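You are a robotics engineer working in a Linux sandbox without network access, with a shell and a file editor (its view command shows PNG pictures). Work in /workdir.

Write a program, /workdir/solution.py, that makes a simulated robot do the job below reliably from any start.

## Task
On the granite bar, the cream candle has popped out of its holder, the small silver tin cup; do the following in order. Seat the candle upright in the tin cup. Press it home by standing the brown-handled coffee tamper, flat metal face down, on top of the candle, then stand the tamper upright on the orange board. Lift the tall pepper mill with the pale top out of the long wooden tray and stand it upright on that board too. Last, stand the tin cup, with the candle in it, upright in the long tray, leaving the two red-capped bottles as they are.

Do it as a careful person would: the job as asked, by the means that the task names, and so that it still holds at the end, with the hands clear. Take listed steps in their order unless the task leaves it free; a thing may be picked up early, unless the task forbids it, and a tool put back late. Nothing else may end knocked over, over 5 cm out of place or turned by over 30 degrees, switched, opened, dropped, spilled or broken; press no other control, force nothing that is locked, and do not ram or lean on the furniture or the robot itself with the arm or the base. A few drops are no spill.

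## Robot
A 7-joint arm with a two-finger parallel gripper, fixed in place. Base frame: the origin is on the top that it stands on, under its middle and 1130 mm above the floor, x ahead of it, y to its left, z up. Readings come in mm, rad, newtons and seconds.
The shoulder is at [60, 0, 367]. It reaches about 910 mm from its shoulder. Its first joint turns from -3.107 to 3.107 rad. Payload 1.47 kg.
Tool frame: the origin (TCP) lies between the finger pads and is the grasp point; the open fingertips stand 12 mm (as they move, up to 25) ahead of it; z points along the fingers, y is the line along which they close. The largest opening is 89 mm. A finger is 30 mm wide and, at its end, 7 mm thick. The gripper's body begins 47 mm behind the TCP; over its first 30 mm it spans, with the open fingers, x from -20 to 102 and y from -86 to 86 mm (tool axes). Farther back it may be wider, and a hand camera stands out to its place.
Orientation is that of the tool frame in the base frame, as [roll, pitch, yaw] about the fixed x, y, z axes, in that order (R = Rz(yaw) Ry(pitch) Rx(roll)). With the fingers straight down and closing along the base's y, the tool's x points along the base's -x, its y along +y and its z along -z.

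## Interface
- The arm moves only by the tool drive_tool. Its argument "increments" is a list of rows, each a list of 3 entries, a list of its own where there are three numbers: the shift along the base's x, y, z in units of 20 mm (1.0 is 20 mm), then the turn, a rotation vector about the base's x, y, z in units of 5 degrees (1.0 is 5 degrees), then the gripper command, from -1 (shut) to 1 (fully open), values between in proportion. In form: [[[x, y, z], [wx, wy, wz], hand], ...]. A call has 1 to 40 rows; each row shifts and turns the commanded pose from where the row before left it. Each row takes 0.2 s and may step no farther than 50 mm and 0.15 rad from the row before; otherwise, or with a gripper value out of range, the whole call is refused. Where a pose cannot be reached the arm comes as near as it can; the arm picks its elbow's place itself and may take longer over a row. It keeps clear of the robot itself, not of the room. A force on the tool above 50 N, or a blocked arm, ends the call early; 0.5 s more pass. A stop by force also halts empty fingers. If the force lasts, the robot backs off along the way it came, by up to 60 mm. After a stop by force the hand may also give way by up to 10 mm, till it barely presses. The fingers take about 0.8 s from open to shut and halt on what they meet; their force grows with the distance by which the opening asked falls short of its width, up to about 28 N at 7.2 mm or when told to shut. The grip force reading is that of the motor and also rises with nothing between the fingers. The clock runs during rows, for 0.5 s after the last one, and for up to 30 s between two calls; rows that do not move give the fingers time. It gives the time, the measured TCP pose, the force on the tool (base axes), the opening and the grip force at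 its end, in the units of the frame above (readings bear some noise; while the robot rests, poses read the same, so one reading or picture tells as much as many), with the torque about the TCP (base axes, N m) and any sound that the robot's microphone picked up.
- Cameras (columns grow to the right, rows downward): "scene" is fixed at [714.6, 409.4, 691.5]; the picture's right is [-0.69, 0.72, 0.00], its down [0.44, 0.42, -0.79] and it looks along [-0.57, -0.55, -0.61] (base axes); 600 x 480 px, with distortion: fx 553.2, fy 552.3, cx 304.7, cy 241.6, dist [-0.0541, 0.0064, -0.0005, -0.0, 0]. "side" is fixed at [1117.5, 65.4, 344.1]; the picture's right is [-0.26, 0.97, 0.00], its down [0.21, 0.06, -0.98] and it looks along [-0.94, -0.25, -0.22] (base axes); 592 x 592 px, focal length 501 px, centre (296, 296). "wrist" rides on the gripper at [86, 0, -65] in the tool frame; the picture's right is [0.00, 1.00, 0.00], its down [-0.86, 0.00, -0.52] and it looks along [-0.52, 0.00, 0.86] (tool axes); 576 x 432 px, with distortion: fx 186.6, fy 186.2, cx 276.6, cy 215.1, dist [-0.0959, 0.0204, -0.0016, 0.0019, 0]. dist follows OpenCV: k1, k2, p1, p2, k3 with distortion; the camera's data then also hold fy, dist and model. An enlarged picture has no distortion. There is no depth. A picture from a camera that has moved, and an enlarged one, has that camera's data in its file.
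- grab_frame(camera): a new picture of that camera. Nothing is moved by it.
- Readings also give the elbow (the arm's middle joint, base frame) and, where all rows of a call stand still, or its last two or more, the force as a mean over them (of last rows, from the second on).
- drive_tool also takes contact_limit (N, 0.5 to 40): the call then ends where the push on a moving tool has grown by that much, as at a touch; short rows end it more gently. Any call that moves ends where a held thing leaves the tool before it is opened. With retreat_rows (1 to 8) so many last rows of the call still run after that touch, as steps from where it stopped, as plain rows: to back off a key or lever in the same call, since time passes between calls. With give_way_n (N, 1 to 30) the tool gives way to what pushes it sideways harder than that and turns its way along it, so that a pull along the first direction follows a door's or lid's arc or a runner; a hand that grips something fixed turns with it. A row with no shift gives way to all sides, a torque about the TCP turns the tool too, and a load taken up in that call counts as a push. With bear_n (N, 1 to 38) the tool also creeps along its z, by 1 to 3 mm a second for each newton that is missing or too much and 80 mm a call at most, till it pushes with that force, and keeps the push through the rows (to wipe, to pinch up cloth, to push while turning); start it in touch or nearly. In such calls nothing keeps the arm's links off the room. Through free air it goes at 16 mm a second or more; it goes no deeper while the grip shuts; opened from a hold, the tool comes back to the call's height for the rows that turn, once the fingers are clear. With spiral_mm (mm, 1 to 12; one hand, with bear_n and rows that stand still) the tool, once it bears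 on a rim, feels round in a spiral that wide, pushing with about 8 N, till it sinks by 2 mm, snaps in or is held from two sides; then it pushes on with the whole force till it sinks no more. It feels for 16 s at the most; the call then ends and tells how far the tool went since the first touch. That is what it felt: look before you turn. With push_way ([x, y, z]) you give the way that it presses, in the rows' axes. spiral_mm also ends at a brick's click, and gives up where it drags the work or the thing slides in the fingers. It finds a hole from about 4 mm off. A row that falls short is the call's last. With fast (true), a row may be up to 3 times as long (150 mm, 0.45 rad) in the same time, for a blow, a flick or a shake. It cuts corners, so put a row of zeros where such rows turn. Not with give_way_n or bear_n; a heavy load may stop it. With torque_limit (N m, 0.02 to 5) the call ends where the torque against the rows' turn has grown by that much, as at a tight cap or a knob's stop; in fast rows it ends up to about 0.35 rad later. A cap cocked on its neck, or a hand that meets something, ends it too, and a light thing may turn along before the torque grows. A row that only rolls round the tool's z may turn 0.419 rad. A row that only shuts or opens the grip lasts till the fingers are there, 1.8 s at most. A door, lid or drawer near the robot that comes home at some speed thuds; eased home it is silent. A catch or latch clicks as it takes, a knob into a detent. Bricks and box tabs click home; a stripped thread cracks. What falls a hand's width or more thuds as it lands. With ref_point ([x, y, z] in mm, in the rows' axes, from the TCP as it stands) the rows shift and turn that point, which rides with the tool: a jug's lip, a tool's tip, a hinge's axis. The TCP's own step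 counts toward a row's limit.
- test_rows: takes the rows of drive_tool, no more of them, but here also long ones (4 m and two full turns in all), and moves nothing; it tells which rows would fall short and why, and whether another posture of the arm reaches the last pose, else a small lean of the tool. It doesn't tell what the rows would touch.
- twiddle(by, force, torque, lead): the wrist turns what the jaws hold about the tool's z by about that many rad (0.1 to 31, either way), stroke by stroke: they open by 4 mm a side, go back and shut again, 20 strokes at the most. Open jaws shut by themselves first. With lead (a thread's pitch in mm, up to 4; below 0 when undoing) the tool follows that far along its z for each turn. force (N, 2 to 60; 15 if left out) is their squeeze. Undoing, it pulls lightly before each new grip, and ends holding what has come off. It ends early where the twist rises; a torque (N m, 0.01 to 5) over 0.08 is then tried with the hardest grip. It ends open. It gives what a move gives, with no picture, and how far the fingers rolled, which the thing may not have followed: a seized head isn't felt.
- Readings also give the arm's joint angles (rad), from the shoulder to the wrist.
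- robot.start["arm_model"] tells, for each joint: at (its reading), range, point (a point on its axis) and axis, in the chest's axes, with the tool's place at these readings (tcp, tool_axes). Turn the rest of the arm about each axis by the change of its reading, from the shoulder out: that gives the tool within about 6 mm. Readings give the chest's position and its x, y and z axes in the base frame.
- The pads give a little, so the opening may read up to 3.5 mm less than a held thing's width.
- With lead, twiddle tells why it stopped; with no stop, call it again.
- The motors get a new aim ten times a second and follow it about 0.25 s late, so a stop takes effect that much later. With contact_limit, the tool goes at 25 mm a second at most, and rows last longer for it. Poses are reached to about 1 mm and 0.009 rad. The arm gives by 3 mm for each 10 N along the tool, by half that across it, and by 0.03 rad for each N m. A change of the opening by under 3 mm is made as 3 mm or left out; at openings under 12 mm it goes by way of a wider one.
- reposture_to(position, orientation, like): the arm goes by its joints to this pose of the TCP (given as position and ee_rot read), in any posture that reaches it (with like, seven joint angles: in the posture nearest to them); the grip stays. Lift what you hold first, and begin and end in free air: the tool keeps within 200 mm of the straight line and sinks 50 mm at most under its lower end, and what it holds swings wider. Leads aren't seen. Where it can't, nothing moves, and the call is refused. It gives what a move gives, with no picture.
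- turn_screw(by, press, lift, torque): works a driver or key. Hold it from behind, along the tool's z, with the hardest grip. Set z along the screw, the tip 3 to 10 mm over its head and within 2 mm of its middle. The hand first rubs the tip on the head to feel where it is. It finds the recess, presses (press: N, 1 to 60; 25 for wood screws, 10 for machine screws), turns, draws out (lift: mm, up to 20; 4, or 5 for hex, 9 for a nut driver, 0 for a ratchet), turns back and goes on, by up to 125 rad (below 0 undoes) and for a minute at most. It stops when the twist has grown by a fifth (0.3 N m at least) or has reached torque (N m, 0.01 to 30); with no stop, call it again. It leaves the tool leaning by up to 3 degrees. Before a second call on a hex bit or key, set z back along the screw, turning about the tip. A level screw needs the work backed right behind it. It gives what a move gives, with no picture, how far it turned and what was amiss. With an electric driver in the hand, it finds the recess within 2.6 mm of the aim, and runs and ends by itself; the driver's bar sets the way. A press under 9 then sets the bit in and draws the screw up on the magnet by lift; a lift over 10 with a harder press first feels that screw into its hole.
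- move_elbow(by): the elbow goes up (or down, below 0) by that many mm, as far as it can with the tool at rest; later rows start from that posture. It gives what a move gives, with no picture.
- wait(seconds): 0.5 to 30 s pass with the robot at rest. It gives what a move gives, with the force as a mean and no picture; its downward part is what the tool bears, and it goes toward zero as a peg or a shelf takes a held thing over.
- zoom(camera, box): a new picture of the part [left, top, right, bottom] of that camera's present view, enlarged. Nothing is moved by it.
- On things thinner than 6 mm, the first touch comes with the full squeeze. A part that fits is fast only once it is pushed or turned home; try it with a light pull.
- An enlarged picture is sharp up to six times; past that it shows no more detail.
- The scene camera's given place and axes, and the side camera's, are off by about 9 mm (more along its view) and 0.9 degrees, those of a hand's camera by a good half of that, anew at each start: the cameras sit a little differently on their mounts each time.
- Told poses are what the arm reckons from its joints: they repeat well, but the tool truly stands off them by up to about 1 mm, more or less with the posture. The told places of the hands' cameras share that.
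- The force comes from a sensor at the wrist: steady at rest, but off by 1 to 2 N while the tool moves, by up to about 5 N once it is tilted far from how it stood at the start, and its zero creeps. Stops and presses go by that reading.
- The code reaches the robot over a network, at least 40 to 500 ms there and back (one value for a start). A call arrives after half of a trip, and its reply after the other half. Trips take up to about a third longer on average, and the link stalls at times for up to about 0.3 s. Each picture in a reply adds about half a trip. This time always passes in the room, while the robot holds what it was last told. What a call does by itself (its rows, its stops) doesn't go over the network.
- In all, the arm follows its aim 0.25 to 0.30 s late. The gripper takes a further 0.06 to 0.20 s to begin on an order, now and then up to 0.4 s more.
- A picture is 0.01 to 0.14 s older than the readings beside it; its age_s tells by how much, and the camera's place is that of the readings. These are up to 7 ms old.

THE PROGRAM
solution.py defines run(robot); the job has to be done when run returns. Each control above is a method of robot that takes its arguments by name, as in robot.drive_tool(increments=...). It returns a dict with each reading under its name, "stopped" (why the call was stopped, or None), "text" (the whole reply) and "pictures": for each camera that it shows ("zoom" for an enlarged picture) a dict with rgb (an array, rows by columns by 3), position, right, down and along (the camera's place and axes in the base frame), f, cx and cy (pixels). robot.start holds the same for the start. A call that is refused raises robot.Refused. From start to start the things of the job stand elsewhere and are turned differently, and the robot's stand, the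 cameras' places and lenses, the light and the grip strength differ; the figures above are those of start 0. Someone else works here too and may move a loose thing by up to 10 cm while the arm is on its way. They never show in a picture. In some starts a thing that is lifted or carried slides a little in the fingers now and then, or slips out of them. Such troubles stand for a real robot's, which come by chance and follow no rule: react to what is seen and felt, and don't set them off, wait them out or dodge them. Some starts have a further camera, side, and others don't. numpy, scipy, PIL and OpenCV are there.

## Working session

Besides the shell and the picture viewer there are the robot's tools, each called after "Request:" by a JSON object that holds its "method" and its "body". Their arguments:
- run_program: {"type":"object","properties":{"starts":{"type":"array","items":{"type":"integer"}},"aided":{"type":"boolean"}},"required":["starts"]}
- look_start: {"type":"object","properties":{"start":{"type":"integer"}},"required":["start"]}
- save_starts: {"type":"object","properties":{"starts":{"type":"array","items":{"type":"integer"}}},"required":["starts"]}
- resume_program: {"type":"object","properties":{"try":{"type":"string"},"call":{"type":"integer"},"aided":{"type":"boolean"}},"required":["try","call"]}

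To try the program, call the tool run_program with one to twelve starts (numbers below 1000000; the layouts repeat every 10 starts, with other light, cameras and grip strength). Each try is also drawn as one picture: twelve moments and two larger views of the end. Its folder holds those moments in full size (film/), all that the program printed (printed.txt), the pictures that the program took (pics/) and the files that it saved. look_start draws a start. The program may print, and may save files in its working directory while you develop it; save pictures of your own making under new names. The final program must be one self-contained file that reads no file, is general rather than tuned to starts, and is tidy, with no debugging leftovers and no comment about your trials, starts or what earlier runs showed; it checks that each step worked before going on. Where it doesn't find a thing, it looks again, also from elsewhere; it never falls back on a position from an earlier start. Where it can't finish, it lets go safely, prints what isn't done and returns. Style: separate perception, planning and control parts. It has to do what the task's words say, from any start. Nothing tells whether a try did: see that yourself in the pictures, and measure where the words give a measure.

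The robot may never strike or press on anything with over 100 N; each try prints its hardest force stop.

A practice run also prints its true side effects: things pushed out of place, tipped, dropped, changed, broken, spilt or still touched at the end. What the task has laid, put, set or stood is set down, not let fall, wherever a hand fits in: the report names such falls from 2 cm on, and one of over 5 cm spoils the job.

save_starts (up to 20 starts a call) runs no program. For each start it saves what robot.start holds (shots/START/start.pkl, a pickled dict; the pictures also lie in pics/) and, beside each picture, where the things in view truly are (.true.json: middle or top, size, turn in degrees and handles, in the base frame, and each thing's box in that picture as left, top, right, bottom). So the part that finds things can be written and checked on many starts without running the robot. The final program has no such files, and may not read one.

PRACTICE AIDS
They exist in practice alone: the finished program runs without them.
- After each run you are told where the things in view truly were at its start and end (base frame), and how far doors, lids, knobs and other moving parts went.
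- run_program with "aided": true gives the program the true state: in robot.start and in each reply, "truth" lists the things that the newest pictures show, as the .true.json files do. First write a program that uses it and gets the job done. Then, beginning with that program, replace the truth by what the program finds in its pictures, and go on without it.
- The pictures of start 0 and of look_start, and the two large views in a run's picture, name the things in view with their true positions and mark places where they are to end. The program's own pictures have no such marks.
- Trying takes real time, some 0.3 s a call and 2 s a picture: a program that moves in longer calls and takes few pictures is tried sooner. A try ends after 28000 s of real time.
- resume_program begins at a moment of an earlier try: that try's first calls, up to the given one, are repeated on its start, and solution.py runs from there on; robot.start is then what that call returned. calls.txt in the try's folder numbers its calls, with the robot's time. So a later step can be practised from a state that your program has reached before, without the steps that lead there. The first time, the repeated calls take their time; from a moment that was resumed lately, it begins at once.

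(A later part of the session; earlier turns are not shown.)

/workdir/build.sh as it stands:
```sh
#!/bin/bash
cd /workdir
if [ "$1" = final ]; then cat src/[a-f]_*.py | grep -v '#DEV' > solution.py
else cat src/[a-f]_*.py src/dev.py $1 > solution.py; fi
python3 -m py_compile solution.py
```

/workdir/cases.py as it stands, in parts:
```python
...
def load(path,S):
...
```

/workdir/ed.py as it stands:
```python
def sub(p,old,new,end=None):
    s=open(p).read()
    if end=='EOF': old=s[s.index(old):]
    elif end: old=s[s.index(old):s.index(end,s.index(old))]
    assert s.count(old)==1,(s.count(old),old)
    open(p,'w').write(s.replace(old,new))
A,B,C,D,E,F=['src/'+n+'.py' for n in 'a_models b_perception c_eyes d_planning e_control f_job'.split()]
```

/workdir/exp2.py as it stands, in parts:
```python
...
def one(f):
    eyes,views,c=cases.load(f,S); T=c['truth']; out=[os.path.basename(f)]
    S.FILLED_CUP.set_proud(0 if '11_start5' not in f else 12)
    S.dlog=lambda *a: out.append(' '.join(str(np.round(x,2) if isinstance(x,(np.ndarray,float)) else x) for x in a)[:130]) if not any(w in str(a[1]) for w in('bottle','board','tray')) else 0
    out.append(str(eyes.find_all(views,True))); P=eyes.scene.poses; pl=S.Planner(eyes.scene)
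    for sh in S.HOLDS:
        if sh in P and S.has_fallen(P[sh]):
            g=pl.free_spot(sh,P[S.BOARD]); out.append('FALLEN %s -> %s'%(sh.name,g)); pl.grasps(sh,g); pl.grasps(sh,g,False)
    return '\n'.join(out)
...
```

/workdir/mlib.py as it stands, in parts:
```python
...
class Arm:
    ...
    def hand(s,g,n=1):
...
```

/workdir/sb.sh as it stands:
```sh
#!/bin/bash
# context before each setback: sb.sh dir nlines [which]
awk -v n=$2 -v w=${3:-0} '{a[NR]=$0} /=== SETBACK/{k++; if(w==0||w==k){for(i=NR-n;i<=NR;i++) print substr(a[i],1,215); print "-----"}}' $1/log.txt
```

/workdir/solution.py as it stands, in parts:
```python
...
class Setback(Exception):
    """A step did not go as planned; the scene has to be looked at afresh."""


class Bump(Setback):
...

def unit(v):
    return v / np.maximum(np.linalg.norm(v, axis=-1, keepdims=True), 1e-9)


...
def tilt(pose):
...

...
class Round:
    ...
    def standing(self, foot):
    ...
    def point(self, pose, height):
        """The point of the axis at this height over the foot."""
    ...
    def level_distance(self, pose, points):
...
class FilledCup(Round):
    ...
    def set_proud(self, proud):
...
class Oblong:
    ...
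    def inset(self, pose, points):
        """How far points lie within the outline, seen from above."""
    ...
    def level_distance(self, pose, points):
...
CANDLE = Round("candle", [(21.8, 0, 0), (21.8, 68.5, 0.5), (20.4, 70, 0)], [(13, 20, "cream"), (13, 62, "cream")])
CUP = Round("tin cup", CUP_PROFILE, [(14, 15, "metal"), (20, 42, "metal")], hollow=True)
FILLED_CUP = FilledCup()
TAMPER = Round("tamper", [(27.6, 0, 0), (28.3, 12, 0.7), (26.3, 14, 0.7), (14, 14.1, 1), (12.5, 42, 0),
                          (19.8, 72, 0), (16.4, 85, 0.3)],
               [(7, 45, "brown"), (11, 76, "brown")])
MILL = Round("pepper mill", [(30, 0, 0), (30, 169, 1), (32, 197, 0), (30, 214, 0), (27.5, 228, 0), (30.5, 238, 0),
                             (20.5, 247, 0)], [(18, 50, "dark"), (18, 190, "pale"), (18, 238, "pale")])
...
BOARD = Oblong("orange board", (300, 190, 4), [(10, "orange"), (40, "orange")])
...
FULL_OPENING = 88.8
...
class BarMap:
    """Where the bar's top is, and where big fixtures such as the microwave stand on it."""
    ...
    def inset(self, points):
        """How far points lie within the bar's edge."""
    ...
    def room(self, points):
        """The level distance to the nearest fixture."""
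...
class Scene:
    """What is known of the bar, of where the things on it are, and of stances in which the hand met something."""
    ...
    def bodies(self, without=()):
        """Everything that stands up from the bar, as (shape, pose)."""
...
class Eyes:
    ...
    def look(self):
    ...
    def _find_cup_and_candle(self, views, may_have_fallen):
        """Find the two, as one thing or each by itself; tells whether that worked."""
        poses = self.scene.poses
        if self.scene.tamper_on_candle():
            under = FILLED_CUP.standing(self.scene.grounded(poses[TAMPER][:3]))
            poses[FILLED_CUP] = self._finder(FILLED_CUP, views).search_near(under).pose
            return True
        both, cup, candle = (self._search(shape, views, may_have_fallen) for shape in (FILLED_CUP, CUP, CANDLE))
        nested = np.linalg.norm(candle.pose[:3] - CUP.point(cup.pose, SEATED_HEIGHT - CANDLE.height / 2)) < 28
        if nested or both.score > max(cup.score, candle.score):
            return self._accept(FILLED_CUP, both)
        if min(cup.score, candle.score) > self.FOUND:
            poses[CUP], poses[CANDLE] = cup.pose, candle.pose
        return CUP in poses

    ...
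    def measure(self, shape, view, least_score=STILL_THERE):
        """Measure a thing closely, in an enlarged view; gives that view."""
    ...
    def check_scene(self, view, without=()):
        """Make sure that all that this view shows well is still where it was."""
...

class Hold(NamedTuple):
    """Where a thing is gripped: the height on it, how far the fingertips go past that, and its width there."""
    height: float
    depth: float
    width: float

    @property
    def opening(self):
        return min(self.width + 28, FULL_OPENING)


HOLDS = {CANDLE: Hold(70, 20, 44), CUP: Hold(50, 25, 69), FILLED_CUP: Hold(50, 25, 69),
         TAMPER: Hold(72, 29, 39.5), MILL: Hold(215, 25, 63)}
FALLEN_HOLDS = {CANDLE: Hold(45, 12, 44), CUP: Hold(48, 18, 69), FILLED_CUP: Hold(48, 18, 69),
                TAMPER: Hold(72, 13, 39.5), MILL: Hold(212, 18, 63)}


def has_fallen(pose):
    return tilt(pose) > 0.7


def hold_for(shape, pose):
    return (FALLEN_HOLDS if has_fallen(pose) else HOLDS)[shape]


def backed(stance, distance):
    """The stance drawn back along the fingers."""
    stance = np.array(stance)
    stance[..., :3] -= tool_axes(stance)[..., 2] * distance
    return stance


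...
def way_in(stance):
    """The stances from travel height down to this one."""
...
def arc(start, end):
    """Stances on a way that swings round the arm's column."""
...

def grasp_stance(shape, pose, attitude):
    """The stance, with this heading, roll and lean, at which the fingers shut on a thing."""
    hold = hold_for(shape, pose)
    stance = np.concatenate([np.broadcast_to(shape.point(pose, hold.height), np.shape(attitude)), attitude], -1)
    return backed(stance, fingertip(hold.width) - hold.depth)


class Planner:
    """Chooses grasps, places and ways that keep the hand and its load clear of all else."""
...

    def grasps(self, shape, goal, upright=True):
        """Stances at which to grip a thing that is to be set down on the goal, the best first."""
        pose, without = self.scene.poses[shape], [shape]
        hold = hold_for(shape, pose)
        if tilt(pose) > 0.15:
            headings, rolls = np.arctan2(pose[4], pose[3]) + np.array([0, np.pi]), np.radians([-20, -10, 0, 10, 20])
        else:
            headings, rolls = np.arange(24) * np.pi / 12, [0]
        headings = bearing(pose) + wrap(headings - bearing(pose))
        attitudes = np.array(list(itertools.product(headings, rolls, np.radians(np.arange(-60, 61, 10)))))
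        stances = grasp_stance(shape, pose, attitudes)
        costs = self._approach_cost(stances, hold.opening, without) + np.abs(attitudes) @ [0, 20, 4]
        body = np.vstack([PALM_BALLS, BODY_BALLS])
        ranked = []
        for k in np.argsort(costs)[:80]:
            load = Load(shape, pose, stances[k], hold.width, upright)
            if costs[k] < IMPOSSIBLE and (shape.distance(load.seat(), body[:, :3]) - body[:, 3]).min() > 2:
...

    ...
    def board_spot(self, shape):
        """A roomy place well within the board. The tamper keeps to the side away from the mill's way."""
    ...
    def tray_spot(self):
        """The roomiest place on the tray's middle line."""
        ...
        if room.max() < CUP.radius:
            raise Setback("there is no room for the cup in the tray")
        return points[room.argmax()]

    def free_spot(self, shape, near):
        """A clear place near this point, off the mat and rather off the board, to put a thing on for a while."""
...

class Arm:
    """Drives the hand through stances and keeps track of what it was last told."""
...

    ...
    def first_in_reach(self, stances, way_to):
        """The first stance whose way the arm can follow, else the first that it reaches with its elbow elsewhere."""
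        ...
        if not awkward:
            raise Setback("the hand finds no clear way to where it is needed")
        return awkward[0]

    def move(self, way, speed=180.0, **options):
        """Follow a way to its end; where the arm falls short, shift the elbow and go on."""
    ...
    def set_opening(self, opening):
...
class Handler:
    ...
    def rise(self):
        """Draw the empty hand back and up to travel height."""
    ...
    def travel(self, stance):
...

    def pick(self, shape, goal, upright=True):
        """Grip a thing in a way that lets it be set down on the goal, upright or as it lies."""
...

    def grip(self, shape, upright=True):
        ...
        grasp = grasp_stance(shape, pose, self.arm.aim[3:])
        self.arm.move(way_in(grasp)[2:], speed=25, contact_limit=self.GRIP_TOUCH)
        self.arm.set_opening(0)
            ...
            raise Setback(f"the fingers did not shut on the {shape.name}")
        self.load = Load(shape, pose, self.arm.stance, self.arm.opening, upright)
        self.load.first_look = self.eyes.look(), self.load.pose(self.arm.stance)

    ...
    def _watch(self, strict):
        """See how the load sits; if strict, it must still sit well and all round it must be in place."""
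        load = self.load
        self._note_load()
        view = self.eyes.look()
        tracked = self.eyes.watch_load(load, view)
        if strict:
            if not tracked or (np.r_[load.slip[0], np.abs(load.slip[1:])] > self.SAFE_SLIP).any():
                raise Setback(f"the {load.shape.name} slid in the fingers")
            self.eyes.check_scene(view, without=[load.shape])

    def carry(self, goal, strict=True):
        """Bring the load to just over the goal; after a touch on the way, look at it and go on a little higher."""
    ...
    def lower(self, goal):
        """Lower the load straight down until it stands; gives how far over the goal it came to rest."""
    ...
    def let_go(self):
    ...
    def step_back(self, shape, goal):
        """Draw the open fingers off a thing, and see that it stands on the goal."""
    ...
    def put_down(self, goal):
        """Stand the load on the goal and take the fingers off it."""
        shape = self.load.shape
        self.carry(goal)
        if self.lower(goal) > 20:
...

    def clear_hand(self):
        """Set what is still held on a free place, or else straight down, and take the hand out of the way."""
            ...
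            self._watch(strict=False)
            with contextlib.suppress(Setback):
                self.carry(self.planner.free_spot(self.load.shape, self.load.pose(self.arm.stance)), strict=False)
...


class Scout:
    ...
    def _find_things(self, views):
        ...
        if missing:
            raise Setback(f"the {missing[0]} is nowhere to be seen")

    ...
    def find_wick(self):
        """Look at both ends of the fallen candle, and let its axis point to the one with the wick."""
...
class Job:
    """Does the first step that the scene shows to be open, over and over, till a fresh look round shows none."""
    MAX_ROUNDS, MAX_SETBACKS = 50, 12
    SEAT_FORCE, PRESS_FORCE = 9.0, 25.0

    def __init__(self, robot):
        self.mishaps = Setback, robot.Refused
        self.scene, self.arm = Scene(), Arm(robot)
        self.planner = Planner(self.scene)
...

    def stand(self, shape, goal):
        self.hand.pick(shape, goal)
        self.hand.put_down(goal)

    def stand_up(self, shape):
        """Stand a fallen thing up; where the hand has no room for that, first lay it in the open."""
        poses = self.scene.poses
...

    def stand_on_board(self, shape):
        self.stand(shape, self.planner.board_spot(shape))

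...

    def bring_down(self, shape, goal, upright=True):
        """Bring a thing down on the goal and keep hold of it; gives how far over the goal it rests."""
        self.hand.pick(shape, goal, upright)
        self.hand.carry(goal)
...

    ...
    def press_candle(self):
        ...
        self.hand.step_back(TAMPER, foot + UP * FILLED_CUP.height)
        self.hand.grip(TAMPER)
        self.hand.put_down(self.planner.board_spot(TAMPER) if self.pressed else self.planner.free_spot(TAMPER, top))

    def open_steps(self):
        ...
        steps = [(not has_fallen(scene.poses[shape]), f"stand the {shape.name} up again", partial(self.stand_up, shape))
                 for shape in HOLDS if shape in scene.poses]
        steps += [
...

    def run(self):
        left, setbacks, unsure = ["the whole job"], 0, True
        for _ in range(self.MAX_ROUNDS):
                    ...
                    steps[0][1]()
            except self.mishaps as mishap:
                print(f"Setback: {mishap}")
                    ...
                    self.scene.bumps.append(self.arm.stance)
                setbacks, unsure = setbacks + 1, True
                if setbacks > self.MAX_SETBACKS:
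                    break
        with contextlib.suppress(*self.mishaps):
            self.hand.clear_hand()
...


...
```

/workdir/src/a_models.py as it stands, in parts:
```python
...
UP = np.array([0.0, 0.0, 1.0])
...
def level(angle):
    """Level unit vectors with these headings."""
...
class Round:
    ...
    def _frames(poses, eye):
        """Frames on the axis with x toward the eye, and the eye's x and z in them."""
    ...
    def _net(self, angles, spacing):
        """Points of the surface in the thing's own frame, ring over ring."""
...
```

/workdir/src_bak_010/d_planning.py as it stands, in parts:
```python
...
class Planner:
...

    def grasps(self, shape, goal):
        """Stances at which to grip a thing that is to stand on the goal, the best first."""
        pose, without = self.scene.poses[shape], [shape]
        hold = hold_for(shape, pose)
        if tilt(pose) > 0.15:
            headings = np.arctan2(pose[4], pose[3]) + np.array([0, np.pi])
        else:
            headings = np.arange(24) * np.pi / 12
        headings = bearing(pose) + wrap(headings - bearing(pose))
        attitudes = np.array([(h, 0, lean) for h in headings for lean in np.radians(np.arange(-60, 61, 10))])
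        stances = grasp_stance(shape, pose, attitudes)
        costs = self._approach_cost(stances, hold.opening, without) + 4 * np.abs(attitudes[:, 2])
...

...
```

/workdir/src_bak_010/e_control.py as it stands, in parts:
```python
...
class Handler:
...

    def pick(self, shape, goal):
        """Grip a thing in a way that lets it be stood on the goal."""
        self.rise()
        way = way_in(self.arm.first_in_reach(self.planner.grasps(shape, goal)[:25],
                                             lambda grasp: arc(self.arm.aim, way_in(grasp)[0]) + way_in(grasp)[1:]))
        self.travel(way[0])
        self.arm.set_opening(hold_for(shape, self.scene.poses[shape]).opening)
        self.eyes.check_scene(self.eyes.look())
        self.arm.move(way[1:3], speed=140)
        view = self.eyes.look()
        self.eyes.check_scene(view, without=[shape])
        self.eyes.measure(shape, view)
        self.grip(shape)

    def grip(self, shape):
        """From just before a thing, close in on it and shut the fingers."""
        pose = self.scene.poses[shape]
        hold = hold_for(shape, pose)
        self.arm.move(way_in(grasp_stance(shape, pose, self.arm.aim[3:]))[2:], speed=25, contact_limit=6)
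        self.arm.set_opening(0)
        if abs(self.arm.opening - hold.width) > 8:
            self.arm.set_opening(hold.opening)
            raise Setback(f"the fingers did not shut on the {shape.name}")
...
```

Request:
{"method": "run_program", "body": {"starts": [0,1,2,3,4,8], "aided": true}}

```text
start 0: the program ran to its end; ended at 619 s after 295 calls; force stops 0; side effects: none; picture: runs/013_start0/film.png
truly, at the start (base frame, mm): candle middle [435.0, -144.0, 35.0], turned -54.0 degrees; tin cup middle [219.0, -171.0, 25.0], turned -12.0 degrees; tamper middle [371.0, 135.0, 43.0], turned 56.0 degrees; orange board middle [340.0, -10.0, 2.0], turned 90.0 degrees; pepper pot middle [271.0, -400.0, 136.0], turned 90.0 degrees; wooden tray middle [270.0, -480.0, 31.0], turned 90.0 degrees; vinegar bottle middle [271.0, -495.0, 130.0], turned -105.0 degrees; straw mat middle [301.0, -468.0, 2.0], its own corners [[403.0, -703.0, 2.0], [401.0, -246.0, 2.0], [204.0, -237.0, 2.0], [206.0, -694.0, 2.0]], 100% lying open; vinegar bottle middle [271.0, -575.0, 130.0], turned -143.0 degrees
truly, at the end (base frame, mm): candle middle [270.0, -395.0, 52.0], turned 112.0 degrees; tin cup middle [270.0, -395.0, 38.0], turned 22.0 degrees; tamper middle [401.0, 33.0, 47.0], turned 51.0 degrees; orange board middle [311.0, -1.0, 2.0], turned 90.0 degrees; pepper pot middle [286.0, 15.0, 128.0], turned 88.0 degrees; wooden tray middle [270.0, -481.0, 31.0], turned 90.0 degrees; microwave power dial middle [398.0, 321.0, 212.0], turned to 180.0 degrees (shut 0.0, open 180.0); microwave timer dial middle [398.0, 321.0, 106.0], turned to -0.0 degrees (shut 0.0, open 300.0); microwave door middle [159.0, 348.0, 154.0], turned to 0.0 degrees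 (shut 0.0, open 100.0); rice packet middle [173.0, 490.0, 384.0], turned 0.0 degrees; dark plate middle [125.0, 490.0, 303.0], turned 90.0 degrees; salt packet middle [90.0, 490.0, 384.0], turned 0.0 degrees
truly, parts that move: microwave power dial turns from 0 (shut) to 180 (open) degrees: 180 at the start, 180 to 180 on the way, 180 at the end; microwave timer dial turns from 0 (shut) to 300 (open) degrees: -0 at the start, -0 to -0 on the way, -0 at the end; microwave door turns from 0 (shut) to 100 (open) degrees: 0 at the start, 0 to 0 on the way, 0 at the end; bottle cooler right lid slides from 0 (shut) to 470 (open) mm: 0 at the start, 0 to 0 on the way, 0 at the end; bottle cooler left lid slides from 0 (shut) to 470 (open) mm: 460 at the start, 460 to 460 on the way, 460 at the end; microwave turntable turns from 0 (shut) to 90 (open) degrees: 0 at the start, 0 to 0 on the way, 0 at the end
Setback: test drop
Setback: the orange board is not where it was
The job is done.

start 1: the program ran to its end; ended at 579 s after 289 calls; force stops 0; side effects: none; picture: runs/013_start1/film.png
truly, at the start (base frame, mm): candle middle [466.0, -248.0, 35.0], turned 126.0 degrees; tin cup middle [118.0, -263.0, 25.0], turned 137.0 degrees; tamper middle [418.0, 211.0, 43.0], turned 102.0 degrees; orange board middle [294.0, 11.0, 2.0], turned -71.0 degrees; pepper pot middle [271.0, -400.0, 136.0], turned 90.0 degrees; wooden tray middle [270.0, -480.0, 31.0], turned 90.0 degrees; vinegar bottle middle [271.0, -495.0, 130.0], turned -105.0 degrees
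truly, at the end (base frame, mm): candle middle [272.0, -396.0, 52.0], turned 156.0 degrees; tin cup middle [271.0, -396.0, 38.0], turned -163.0 degrees; tamper middle [369.0, 76.0, 47.0], turned 101.0 degrees; orange board middle [294.0, 11.0, 2.0], turned -71.0 degrees; pepper pot middle [264.0, 3.0, 128.0], turned 104.0 degrees; wooden tray middle [271.0, -481.0, 31.0], turned 90.0 degrees; microwave power dial middle [398.0, 321.0, 212.0], turned to 180.0 degrees (shut 0.0, open 180.0); microwave timer dial middle [398.0, 321.0, 106.0], turned to -0.0 degrees (shut 0.0, open 300.0); microwave door middle [159.0, 348.0, 154.0], turned to 0.0 degrees (shut 0.0, open 100.0); tea box middle [365.0, 500.0, 375.0], turned 10.0 degrees; rice packet middle [173.0, 490.0, 384.0], turned 0.0 degrees; dark plate middle [125.0, 490.0, 303.0], turned 90.0 degrees; salt packet middle [90.0, 490.0, 384.0], turned 0.0 degrees
truly, parts that move: microwave power dial turns from 0 (shut) to 180 (open) degrees: 180 at the start, 180 to 180 on the way, 180 at the end; microwave timer dial turns from 0 (shut) to 300 (open) degrees: -0 at the start, -0 to -0 on the way, -0 at the end; microwave door turns from 0 (shut) to 100 (open) degrees: 0 at the start, 0 to 0 on the way, 0 at the end; bottle cooler left lid slides from 0 (shut) to 470 (open) mm: 460 at the start, 460 to 460 on the way, 460 at the end; bottle cooler right lid slides from 0 (shut) to 470 (open) mm: 0 at the start, 0 to 0 on the way, 0 at the end; microwave turntable turns from 0 (shut) to 90 (open) degrees: 0 at the start, 0 to 0 on the way, 0 at the end
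Setback: test drop
The job is done.

start 2: the program ran to its end; ended at 663 s after 292 calls; force stops 0; side effects: none; picture: runs/013_start2/film.png
truly, at the start (base frame, mm): candle middle [442.0, -283.0, 35.0], turned -21.0 degrees; tin cup middle [108.0, -209.0, 25.0], turned 178.0 degrees; tamper middle [377.0, 188.0, 43.0], turned -125.0 degrees; orange board middle [340.0, -10.0, 2.0], turned 90.0 degrees; pepper pot middle [271.0, -400.0, 136.0], turned 90.0 degrees; wooden tray middle [270.0, -480.0, 31.0], turned 90.0 degrees; vinegar bottle middle [271.0, -495.0, 130.0], turned -105.0 degrees; straw mat middle [301.0, -468.0, 2.0], its own corners [[403.0, -703.0, 2.0], [401.0, -246.0, 2.0], [204.0, -237.0, 2.0], [206.0, -694.0, 2.0]], 100% lying open; vinegar bottle middle [271.0, -575.0, 130.0], turned -143.0 degrees
truly, at the end (base frame, mm): candle middle [270.0, -395.0, 52.0], turned 54.0 degrees; tin cup middle [270.0, -395.0, 38.0], turned -107.0 degrees; tamper middle [430.0, 24.0, 47.0], turned 4.0 degrees; orange board middle [340.0, -9.0, 2.0], turned 90.0 degrees; pepper pot middle [315.0, -11.0, 128.0], turned 90.0 degrees; wooden tray middle [270.0, -481.0, 31.0], turned 90.0 degrees; microwave power dial middle [399.0, 320.0, 212.0], turned to 180.0 degrees (shut 0.0, open 180.0); microwave timer dial middle [399.0, 320.0, 106.0], turned to -0.0 degrees (shut 0.0, open 300.0); microwave door middle [159.0, 348.0, 154.0], turned to 0.0 degrees (shut 0.0, open 100.0); tea box middle [365.0, 500.0, 375.0], turned 10.0 degrees; rice packet middle [173.0, 490.0, 384.0], turned 0.0 degrees; dark plate middle [125.0, 490.0, 303.0], turned 90.0 degrees; salt packet middle [90.0, 490.0, 384.0], turned 0.0 degrees
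truly, parts that move: microwave power dial turns from 0 (shut) to 180 (open) degrees: 180 at the start, 180 to 180 on the way, 180 at the end; microwave timer dial turns from 0 (shut) to 300 (open) degrees: -0 at the start, -0 to -0 on the way, -0 at the end; microwave door turns from 0 (shut) to 100 (open) degrees: 0 at the start, 0 to 0 on the way, 0 at the end; bottle cooler left lid slides from 0 (shut) to 470 (open) mm: 460 at the start, 460 to 460 on the way, 460 at the end; bottle cooler right lid slides from 0 (shut) to 470 (open) mm: 0 at the start, 0 to 0 on the way, 0 at the end; microwave turntable turns from 0 (shut) to 90 (open) degrees: 0 at the start, 0 to 0 on the way, 0 at the end
Setback: test drop
Setback: the tamper slid in the fingers
The job is done.

start 3: the program ran to its end; ended at 572 s after 287 calls; force stops 0; side effects: none; picture: runs/013_start3/film.png
truly, at the start (base frame, mm): candle middle [391.0, -143.0, 35.0], turned -54.0 degrees; tin cup middle [132.0, -199.0, 25.0], turned 60.0 degrees; tamper middle [371.0, 182.0, 43.0], turned 143.0 degrees; orange board middle [340.0, -10.0, 2.0], turned 90.0 degrees; pepper pot middle [274.0, -374.0, 136.0], turned -93.0 degrees; wooden tray middle [270.0, -480.0, 31.0], turned 90.0 degrees; microwave power dial middle [398.0, 321.0, 212.0], turned to 180.0 degrees (shut 0.0, open 180.0); microwave timer dial middle [398.0, 321.0, 106.0], turned to -0.0 degrees (shut 0.0, open 300.0)
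truly, at the end (base frame, mm): candle middle [270.0, -400.0, 55.0], turned 31.0 degrees; tin cup middle [274.0, -396.0, 38.0], turned 144.0 degrees; tamper middle [429.0, 25.0, 47.0], turned 144.0 degrees; orange board middle [340.0, -10.0, 2.0], turned 90.0 degrees; pepper pot middle [310.0, -10.0, 128.0], turned -92.0 degrees; wooden tray middle [270.0, -481.0, 31.0], turned 90.0 degrees; microwave power dial middle [398.0, 321.0, 212.0], turned to 180.0 degrees (shut 0.0, open 180.0); microwave timer dial middle [398.0, 321.0, 106.0], turned to -0.0 degrees (shut 0.0, open 300.0); microwave door middle [159.0, 348.0, 154.0], turned to 0.0 degrees (shut 0.0, open 100.0); tea box middle [365.0, 500.0, 375.0], turned 10.0 degrees; rice packet middle [173.0, 490.0, 384.0], turned 0.0 degrees; dark plate middle [125.0, 490.0, 303.0], turned 90.0 degrees; salt packet middle [90.0, 490.0, 384.0], turned 0.0 degrees
truly, parts that move: microwave power dial turns from 0 (shut) to 180 (open) degrees: 180 at the start, 180 to 180 on the way, 180 at the end; microwave timer dial turns from 0 (shut) to 300 (open) degrees: -0 at the start, -0 to -0 on the way, -0 at the end; microwave door turns from 0 (shut) to 100 (open) degrees: 0 at the start, 0 to 0 on the way, 0 at the end; bottle cooler right lid slides from 0 (shut) to 470 (open) mm: 0 at the start, 0 to 0 on the way, 0 at the end; bottle cooler left lid slides from 0 (shut) to 470 (open) mm: 460 at the start, 460 to 460 on the way, 460 at the end; microwave turntable turns from 0 (shut) to 90 (open) degrees: 0 at the start, 0 to 0 on the way, 0 at the end
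Setback: test drop
Setback: the cup with the candle is not where it was
The job is done.

start 4: the program ran to its end; ended at 702 s after 282 calls; force stops 0; side effects: pepper mill tipped; picture: runs/013_start4/film.png
truly, at the start (base frame, mm): candle middle [462.0, -231.0, 35.0], turned -142.0 degrees; tin cup middle [123.0, -215.0, 25.0], turned -8.0 degrees; tamper middle [439.0, 240.0, 43.0], turned 75.0 degrees; orange board middle [310.0, 10.0, 2.0], turned -61.0 degrees; pepper pot middle [271.0, -400.0, 136.0], turned 90.0 degrees; wooden tray middle [270.0, -480.0, 31.0], turned 90.0 degrees; microwave power dial middle [398.0, 321.0, 212.0], turned to 180.0 degrees (shut 0.0, open 180.0); microwave timer dial middle [398.0, 321.0, 106.0], turned to -0.0 degrees (shut 0.0, open 300.0); microwave door middle [159.0, 348.0, 154.0], turned to 0.0 degrees (shut 0.0, open 100.0); tea box middle [365.0, 500.0, 375.0], turned 10.0 degrees
truly, at the end (base frame, mm): candle middle [123.0, -216.0, 39.0], turned -144.0 degrees; tin cup middle [123.0, -216.0, 25.0], turned -8.0 degrees; tamper middle [375.0, 85.0, 47.0], turned 73.0 degrees; orange board middle [310.0, 10.0, 2.0], turned -61.0 degrees; pepper pot middle [328.0, 4.0, 35.0], turned -168.0 degrees; wooden tray middle [270.0, -480.0, 31.0], turned 90.0 degrees; microwave power dial middle [398.0, 321.0, 212.0], turned to 180.0 degrees (shut 0.0, open 180.0); microwave timer dial middle [398.0, 321.0, 106.0], turned to -0.0 degrees (shut 0.0, open 300.0); microwave door middle [159.0, 348.0, 154.0], turned to 0.0 degrees (shut 0.0, open 100.0); tea box middle [365.0, 500.0, 375.0], turned 10.0 degrees; rice packet middle [173.0, 490.0, 384.0], turned 0.0 degrees; dark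 plate middle [125.0, 490.0, 303.0], turned 90.0 degrees; salt packet middle [90.0, 490.0, 384.0], turned 0.0 degrees
truly, parts that move: microwave power dial turns from 0 (shut) to 180 (open) degrees: 180 at the start, 180 to 180 on the way, 180 at the end; microwave timer dial turns from 0 (shut) to 300 (open) degrees: -0 at the start, -0 to -0 on the way, -0 at the end; microwave door turns from 0 (shut) to 100 (open) degrees: 0 at the start, 0 to 0 on the way, 0 at the end; bottle cooler right lid slides from 0 (shut) to 470 (open) mm: 0 at the start, 0 to 0 on the way, 0 at the end; bottle cooler left lid slides from 0 (shut) to 470 (open) mm: 460 at the start, 460 to 460 on the way, 460 at the end
Setback: test drop
Setback: the hand finds no clear way to where it is needed
Setback: the hand finds no clear way to where it is needed
Setback: the hand finds no clear way to where it is needed
Setback: the hand finds no clear way to where it is needed
Setback: the hand finds no clear way to where it is needed
Setback: the hand finds no clear way to where it is needed
Setback: the hand finds no clear way to where it is needed
Setback: the hand finds no clear way to where it is needed
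Setback: the hand finds no clear way to where it is needed
Setback: the hand finds no clear way to where it is needed
Setback: the hand finds no clear way to where it is needed
Setback: the hand finds no clear way to where it is needed
Not done: stand the pepper mill up again; stand the pepper mill on the board; stand the cup with the candle in the tray

start 8: the program ran to its end; ended at 4386 s after 594 calls; force stops 0; side effects: tin cup tipped; tin cup was dropped, not set down; tin cup was not pressed home; picture: runs/013_start8/film.png
truly, at the start (base frame, mm): candle middle [436.0, -45.0, 35.0], turned 154.0 degrees; tin cup middle [302.0, -95.0, 25.0], turned -176.0 degrees; tamper middle [390.0, 316.0, 43.0], turned 131.0 degrees; orange board middle [340.0, 90.0, 2.0], turned 90.0 degrees; pepper pot middle [271.0, -300.0, 136.0], turned 90.0 degrees; wooden tray middle [270.0, -380.0, 31.0], turned 90.0 degrees; vinegar bottle middle [271.0, -395.0, 130.0], turned -105.0 degrees; vinegar bottle middle [271.0, -475.0, 130.0], turned -143.0 degrees; straw mat middle [301.0, -368.0, 2.0], its own corners [[403.0, -603.0, 2.0], [401.0, -146.0, 2.0], [204.0, -137.0, 2.0], [206.0, -594.0, 2.0]], 100% lying open; napkin dispenser middle [290.0, -725.0, 75.0], turned 0.0 degrees
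truly, at the end (base frame, mm): candle middle [282.0, -294.0, 38.0], turned 87.0 degrees; tin cup middle [264.0, -293.0, 41.0], turned -119.0 degrees; tamper middle [431.0, 126.0, 47.0], turned 128.0 degrees; orange board middle [340.0, 90.0, 2.0], turned 90.0 degrees; pepper pot middle [272.0, 105.0, 128.0], turned 87.0 degrees; wooden tray middle [271.0, -380.0, 31.0], turned 90.0 degrees; microwave power dial middle [398.0, 421.0, 212.0], turned to 180.0 degrees (shut 0.0, open 180.0); microwave door middle [159.0, 448.0, 154.0], turned to 0.0 degrees (shut 0.0, open 100.0); microwave timer dial middle [398.0, 421.0, 106.0], turned to -0.0 degrees (shut 0.0, open 300.0); dark plate middle [125.0, 590.0, 303.0], turned 90.0 degrees; tea box middle [365.0, 600.0, 375.0], turned 10.0 degrees
truly, parts that move: microwave power dial turns from 0 (shut) to 180 (open) degrees: 180 at the start, 180 to 180 on the way, 180 at the end; microwave timer dial turns from 0 (shut) to 300 (open) degrees: -0 at the start, -0 to -0 on the way, -0 at the end; microwave door turns from 0 (shut) to 100 (open) degrees: 0 at the start, 0 to 0 on the way, 0 at the end; bottle cooler right lid slides from 0 (shut) to 470 (open) mm: 0 at the start, 0 to 0 on the way, 0 at the end; bottle cooler left lid slides from 0 (shut) to 470 (open) mm: 460 at the start, 460 to 460 on the way, 460 at the end; microwave turntable turns from 0 (shut) to 90 (open) degrees: 0 at the start, 0 to 0 on the way, 0 at the end
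Setback: the candle slid in the fingers
Setback: test drop
Setback: the cup or the candle is nowhere to be seen
Setback: the cup or the candle is nowhere to be seen
Setback: the cup or the candle is nowhere to be seen
Setback: the cup or the candle is nowhere to be seen
Setback: the cup or the candle is nowhere to be seen
Setback: the cup or the candle is nowhere to be seen
Setback: the cup or the candle is nowhere to be seen
Setback: the cup or the candle is nowhere to be seen
Setback: the cup or the candle is nowhere to be seen
Setback: the cup or the candle is nowhere to be seen
Setback: the cup or the candle is nowhere to be seen
Not done: stand the cup with the candle in the tray
```

```bash
cd /workdir && ./build.sh; for s in 0 1 2 3; do echo "-- $s"; grep -E "^=== (STEP|TEST|SETB|touch)|^wick" runs/013_start$s/log.txt | cut -c5-42 | tr '\n' ';'; grep "T candle" runs/013_start$s/log.txt | tail -1; done; echo; ./sb.sh runs/013_start0 22 2 | grep -E "drive_|T orange|T candle|load" | cut -c1-130 | tail -9;  sed -n '/=== TEST/,$p' runs/013_start3/log.txt | grep -E "T candle|T tin|===| w [0-9.]+ [12][0-9]\." | cut -c1-100 | awk '/===/{print;next} /T candle/{c=$0} /T tin/{t=$0} /drive_ 1 /{print $0; print c t}' | tr -s ' '
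```

```text
-- 0
STEP seat the candle in the cup;TEST side candle 1;SETBACK test drop;STEP stand the candle up again; [0.05 1.93];STEP seat the candle in the cup;SETBACK the orange board is not where ;STEP seat the candle in the cup;STEP press the candle home with the ta;STEP stand the pepper mill on the boar;STEP stand the cup with the candle in ;      T candle [270.0, -395.0, 52.0] 1
-- 1
STEP seat the candle in the cup;TEST side candle -1;SETBACK test drop;STEP stand the candle up again; [1.63 0.06];STEP seat the candle in the cup;STEP press the candle home with the ta;STEP stand the pepper mill on the boar;STEP stand the cup with the candle in ;      T candle [272.0, -396.0, 52.0] 1
-- 2
STEP seat the candle in the cup;STEP press the candle home with the ta;TEST side tamper -1;SETBACK test drop;STEP stand the tamper up again;SETBACK the tamper slid in the fingers;STEP press the candle home with the ta;STEP stand the pepper mill on the boar;STEP stand the cup with the candle in ;      T candle [270.0, -395.0, 52.0] 1
-- 3
STEP seat the candle in the cup;STEP press the candle home with the ta;STEP stand the pepper mill on the boar;STEP stand the cup with the candle in ;TEST side cup with the candle -1;SETBACK test drop;STEP stand the cup with the candle up ;SETBACK the cup with the candle is not;STEP stand the cup with the candle in ;      T candle [270.0, -400.0, 55.0] 10

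      T candle [339.0, -140.0, 35.0] 0
 #102 drive_ 1  t 258.0 [341.1, -147.0, 53.0] F [-0.1, 0.04, -0.25] w 63.7 0.0 
      T orange board [311.0, -1.0, 2.0] 0
 #104 drive_ 9  t 261.9 [356.3, -200.3, 118.6] F [-0.3, 0.1, -0.5] w 63.7 0.0 
 #107 drive_ 11  t 266.0 [368.7, -245.8, 349.6] F [-0.2, 0.2, -0.5] w 63.7 0.2 
 #108 drive_ 15  t 270.5 [217.3, -170.5, 219.8] F [0.3, -0.2, 0.2] w 63.7 0.0 
 #112 drive_ 7  t 274.9 [216.5, -171.0, 349.6] F [0.4, 0.1, 0.0] w 63.7 0.0 
 #115 drive_ 8  t 279.3 [385.1, -164.9, 350.4] F [-0.1, 0.1, 0.1] w 63.7 0.1 
 #116 drive_ 1  t 280.6 [384.7, -165.0, 350.2] F [-0.01, -0.03, -0.02] w 72.4 0.0 
=== TEST side cup with the candle -1
=== SETBACK test drop
=== STEP stand the cup with the candle up again
 #221 drive_ 1 t 445.4 [385.6, -185.2, 34.1] F [0.38, -0.35, 1.11] w 69.5 28.0 
 T candle [384.0, -179.0, 25.0] 92 T tin cup [382.0, -161.0, 29.0] 81
=== SETBACK the cup with the candle is not where it was
=== STEP stand the cup with the candle in the tray
 #260 drive_ 1 t 522.2 [389.9, -151.6, 43.5] F [0.61, -0.21, 0.59] w 68.0 28.4 
 T candle [385.0, -153.0, 42.0] 11 T tin cup [390.0, -150.0, 25.0] 0
```

```bash
cd /workdir && python3 - <<'E'
from ed import *
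sub(A,'''def unit(v):''','''class DeadEnd(Setback):
    """A thing or a way to it was not found, which a further try is unlikely to change."""
    weight = 3


def unit(v):''')
sub(A,'''looked at afresh."""
''','''looked at afresh."""
    weight = 1
''')
sub(D,'class Hold(NamedTuple):','''class Hold(NamedTuple):
    """Where a thing is gripped: the height on it, how far the fingertips go past that, and its width there."""
    height: float
    depth: float
    width: float
    upright: bool = True  # whether it is set down upright, or as it lay

    @property
    def opening(self):
        return min(self.width + 28, FULL_OPENING)


STANDING_HOLDS = {CANDLE: Hold(70, 20, 44), CUP: Hold(50, 25, 69), FILLED_CUP: Hold(50, 25, 69),
                  TAMPER: Hold(72, 29, 39.5), MILL: Hold(215, 25, 63)}
FALLEN_HOLDS = {CANDLE: [Hold(45, 12, 44), Hold(35, 10, 44, False)],
                CUP: [Hold(48, 18, 69), Hold(48, 12, 69, False)],
                FILLED_CUP: [Hold(48, 18, 69), Hold(48, 12, 69, False)],
                TAMPER: [Hold(72, 13, 39.5), Hold(8, 12, 56, False), Hold(72, 10, 39.5, False)],
                MILL: [Hold(212, 18, 63), Hold(120, 14, 60, False), Hold(70, 14, 60, False)]}


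def has_fallen(pose):
    return tilt(pose) > 0.7


''','def backed(')
sub(D,'''def grasp_stance(shape, pose, attitude):''','''def grasp_stance(shape, pose, hold, attitude):''')
sub(D,'''shut on a thing."""
    hold = hold_for(shape, pose)
''','''shut on a thing."""
''')
sub(D,'''    def grasps(self, shape, goal, upright=True):''','''    def grasps(self, shape, goal):
        """The first hold by which a thing can be taken and set on the goal, and its stances, the best first."""
        for hold in FALLEN_HOLDS[shape] if has_fallen(self.scene.poses[shape]) else [STANDING_HOLDS[shape]]:
            stances = self._grasps(shape, hold, goal)
            if stances:
                return hold, stances
        raise DeadEnd(f"there is no room to grip the {shape.name}")

    def _grasps(self, shape, hold, goal):
        pose, without = self.scene.poses[shape], [shape]
''','        if tilt(pose) > 0.15:')
sub(D,'grasp_stance(shape, pose, attitudes)','grasp_stance(shape, pose, hold, attitudes)')
sub(D,'hold.width, upright)','hold.width, hold.upright)')
sub(D,'raise Setback("there is no room for the cup','raise DeadEnd("there is no room for the cup')
sub(E,'raise Setback("the hand finds no clear','raise DeadEnd("the hand finds no clear')
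sub(E,'raise Setback(f"the {missing[0]}','raise DeadEnd(f"the {missing[0]}')
sub(E,'''    def pick(self, shape, goal, upright=True):''','''    def pick(self, shape, goal):
        """Grip a thing in a way that lets it be set down on the goal."""
        def way_to(grasp):
            return arc(self.arm.aim, way_in(grasp)[0]) + way_in(grasp)[1:]

        self.rise()
        hold, grasps = self.planner.grasps(shape, goal)
        way = way_in(self.arm.first_in_reach(grasps[:25], way_to))
        self.travel(way[0])
        self.arm.set_opening(hold.opening)
        self.eyes.check_scene(self.eyes.look())
        self.arm.move(way[1:3], speed=140)
        view = self.eyes.look()
        self.eyes.check_scene(view, without=[shape])
        self.eyes.measure(shape, view)
        self.grip(shape, hold)

    def grip(self, shape, hold):
        """From just before a thing, close in on it and shut the fingers."""
        pose = self.scene.poses[shape]
        grasp = grasp_stance(shape, pose, hold, self.arm.aim[3:])
''','        self.arm.move(way_in(grasp)[2:]')
sub(E,'self.arm.opening, upright)','self.arm.opening, hold.upright)')
sub(E,'''        shape = self.load.shape
        self.carry(goal)''','''        load = self.load
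        self.carry(goal)
        if self.lower(goal) > 20:
            raise Setback(f"something is in the way under the {load.shape.name}")
        self.let_go()
        if load.kept_attitude is not None:
            raise Setback(f"the {load.shape.name} had to be laid in the open first")
        self.step_back(load.shape, goal)

''','    def clear_hand')
sub(F,'''        """Stand a fallen thing up; where''','''        poses = self.scene.poses
        if shape is CANDLE and abs(poses[CANDLE][5]) < 0.3:
            self.scout.find_wick()
        if shape is FILLED_CUP:
            self.pressed = False  # the fall may have loosened the candle
        self.stand(shape, self.planner.free_spot(shape, poses[BOARD]))

''','    def stand_on_board')
sub(F,'def bring_down(self, shape, goal, upright=True):','def bring_down(self, shape, goal):')
sub(F,'self.hand.pick(shape, goal, upright)','self.hand.pick(shape, goal)')
sub(F,'self.hand.grip(TAMPER)','self.hand.grip(TAMPER, STANDING_HOLDS[TAMPER])')
sub(F,'for shape in HOLDS if','for shape in FALLEN_HOLDS if')
sub(F,'setbacks + 1, True','setbacks + mishap.weight, True')
sub(F,'''        self.mishaps = Setback, robot.Refused
''','''        robot = Link(robot)
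''')
sub(F,'except self.mishaps as mishap:','except Setback as mishap:')
sub(F,'contextlib.suppress(*self.mishaps)','contextlib.suppress(Setback)')
s=open(F).read().replace('mishap','setback'); open(F,'w').write(s)
sub(F,'left, setbacks, unsure =','left, patience, unsure =')
sub(F,'["the whole job"], 0, True','["the whole job"], self.PATIENCE, True')
sub(F,'setbacks, unsure = setbacks + setback.weight, True\n                if setbacks > self.MAX_SETBACKS:','patience, unsure = patience - setback.weight, True\n                if patience < 0:')
sub(F,'MAX_ROUNDS, MAX_SETBACKS = 50, 12','MAX_ROUNDS, PATIENCE = 40, 14')
sub(E,'''class Arm:''','''class Link:
    """The robot's controls, with a refused call turned into a setback."""

    def __init__(self, robot):
        self._robot, self.start = robot, robot.start

    def __getattr__(self, control):
        def call(**arguments):
            try:
                return getattr(self._robot, control)(**arguments)
            except self._robot.Refused as refusal:
                raise Setback(f"{control} was refused: {refusal}") from refusal
        return call


class Arm:''')
E
sed -i 's/pl.grasps(sh,g); pl.grasps(sh,g,False)/out.append("grasps "+str(pl.grasps(sh,g)[0]))/' exp2.py; ./build.sh; python3 exp2.py tmp/cases/011_start4_214.pkl tmp/cases/011_start7_169.pkl 2>&1 | grep -E "FALLEN|grasps|Dead"; grep -h REFUSED runs/01*/log.txt | cut -c1-150 | sort | uniq -c | head -3; ./build.sh final; awk 'length>120{print FILENAME": "FNR": "$0}' solution.py; python3 -m pyflakes solution.py 2>&1 | head
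```

```text
solution.py: 195:         radii, levels = (np.interp(np.arange(counts[-1] + 1), counts, v)[:, None, None] for v in (self.radii, self.levels))
solution.py: 200:         return poses[:, None, None, :3] + self._net(np.linspace(-0.9, 0.9, 13), 0.7) @ self._frames(poses, eye)[0][:, None]
python3.13: No module named pyflakes
```

```bash
cd /workdir && python3 - <<'E'
from ed import *
sub(A,'''        radii, levels = (np.interp(np.arange(counts[-1] + 1), counts, v)[:, None, None] for v in (self.radii, self.levels))
        return level(angles) * radii + UP * levels
''','''        rings = np.arange(counts[-1] + 1)[:, None, None]
        return level(angles) * np.interp(rings, counts, self.radii) + UP * np.interp(rings, counts, self.levels)
''')
sub(A,'''        return poses[:, None, None, :3] + self._net(np.linspace(-0.9, 0.9, 13), 0.7) @ self._frames(poses, eye)[0][:, None]
''','''        net = self._net(np.linspace(-0.9, 0.9, 13), 0.7)
        return poses[:, None, None, :3] + net @ self._frames(poses, eye)[0][:, None]
''')
E
./build.sh; python3 exp2.py tmp/cases/011_start4_214.pkl 2>&1 | tail -5
```

```text
    return self._map_async(func, iterable, mapstar, chunksize).get()
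           ~~~~~~~~~~~~~~~~~~~~~~~~~~~~~~~~~~~~~~~~~~~~~~~~~~~~~~~^^
    raise self._value
AttributeError: module 'solution' has no attribute 'HOLDS'
```

```bash
cd /workdir && sed -i 's/S.HOLDS/S.FALLEN_HOLDS/' exp2.py; export OMP_NUM_THREADS=1 OPENBLAS_NUM_THREADS=1; (python3 exp2.py tmp/cases/011_start4_214.pkl 2>&1 | tail -2 | cut -c1-150) & python3 exp2.py tmp/cases/011_start7_169.pkl 2>&1 | tail -1 | cut -c1-150; wait
cat > exp4.py <<'E'
"""planner feasibility when a thing has been moved by up to 10 cm"""
import glob,os,numpy as np,cv2,sys,pickle
os.chdir('/workdir/tmp'); sys.path.insert(0,'/workdir')
import solution as S
S.dlog=lambda *a:0
def one(f):
    c=pickle.load(open(f,'rb')); T=c['truth']; sc=S.Scene(); sc.bar=S.BarMap.__new__(S.BarMap); sc.bar.__dict__.update(c['bar']); pl=S.Planner(sc); P=sc.poses
    rng=np.random.default_rng(len(f)+int(f[-7:-4])); out=[]; n=0
    for trial in range(40):
        P.clear()
        for sh,nm in ((S.BOARD,'orange board'),(S.TRAY,'wooden tray')): P[sh]=np.r_[T[nm]['centre'],S.level(np.radians(T[nm]['yaw']+(90 if sh is S.BOARD else 0)))]
        for sh,nm in ((S.MILL,'pepper pot'),(S.TAMPER,'tamper'),(S.CUP,'tin cup'),(S.CANDLE,'candle')): P[sh]=np.r_[T[nm]['centre'],0,0,1.]
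        for b,dy in zip(S.BOTTLES,(-15,-95)): P[b]=np.r_[P[S.TRAY][:2]+[1,dy],130,0,0,1]
        sh=[S.CUP,S.CUP,S.CANDLE,S.TAMPER][trial%4]; p=P[sh].copy(); p[:3]+=S.level(rng.uniform(0,6.28))*rng.uniform(30,100)
        gap=min(s.level_distance(q,p[None,:3])[0] for s,q in sc.bodies([sh])+[(S.BOARD,P[S.BOARD])])-sh.radius
        if gap<15 or sc.bar.inset(p[:3])<40 or sc.bar.room(p[:3])<sh.radius+20: continue
        P[sh]=p; n+=1; st='candle'
        try:
            pl.grasps(S.CANDLE,S.CUP.point(P[S.CUP],4)); foot=S.CUP.point(P.pop(S.CUP),0); del P[S.CANDLE]
            S.FILLED_CUP.set_proud(15); P[S.FILLED_CUP]=S.FILLED_CUP.standing(foot); st='tamper'
            pl.grasps(S.TAMPER,foot+S.UP*74); S.FILLED_CUP.set_proud(0); P[S.FILLED_CUP]=S.FILLED_CUP.standing(foot)
            P[S.TAMPER]=S.TAMPER.standing(pl.board_spot(S.TAMPER)); P[S.MILL]=S.MILL.standing(pl.board_spot(S.MILL)); st='cup'
            pl.grasps(S.FILLED_CUP,pl.tray_spot())
        except S.Setback as e: out.append('%s@%s gap%d room%d:%s'%(sh.name,p[:2].round(),gap,sc.bar.room(p[:3]),st))
    return '%s n=%d %s'%(os.path.basename(f),n,out)
if __name__=='__main__':
    from multiprocessing import Pool
    fs={}
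    for f in sorted(glob.glob('/workdir/tmp/cases/*.pkl')):
        if int(f[-7:-4])<30: fs.setdefault(int(f.split('start')[1].split('_')[0])%10,f)
    with Pool(2) as p: print('\n'.join(p.map(one,list(fs.values()),1)))
E
timeout 560 python3 exp4.py
```

```text
grasps Hold(height=8, depth=12, width=56, upright=False)
grasps [(22.0, [93.0, -10.0, 20.0]), (22.1, [-87.0, 10.0, -20.0]), (30.1, [93.0, -20.0, 20.0])]
grasps Hold(height=212, depth=18, width=63, upright=True)
010_start10_016.pkl n=21 []
010_start11_015.pkl n=26 []
010_start12_018.pkl n=31 []
010_start15_020.pkl n=30 []
010_start17_018.pkl n=26 []
010_start4_017.pkl n=20 []
011_start3_016.pkl n=27 []
011_start6_017.pkl n=18 []
011_start8_019.pkl n=32 []
```

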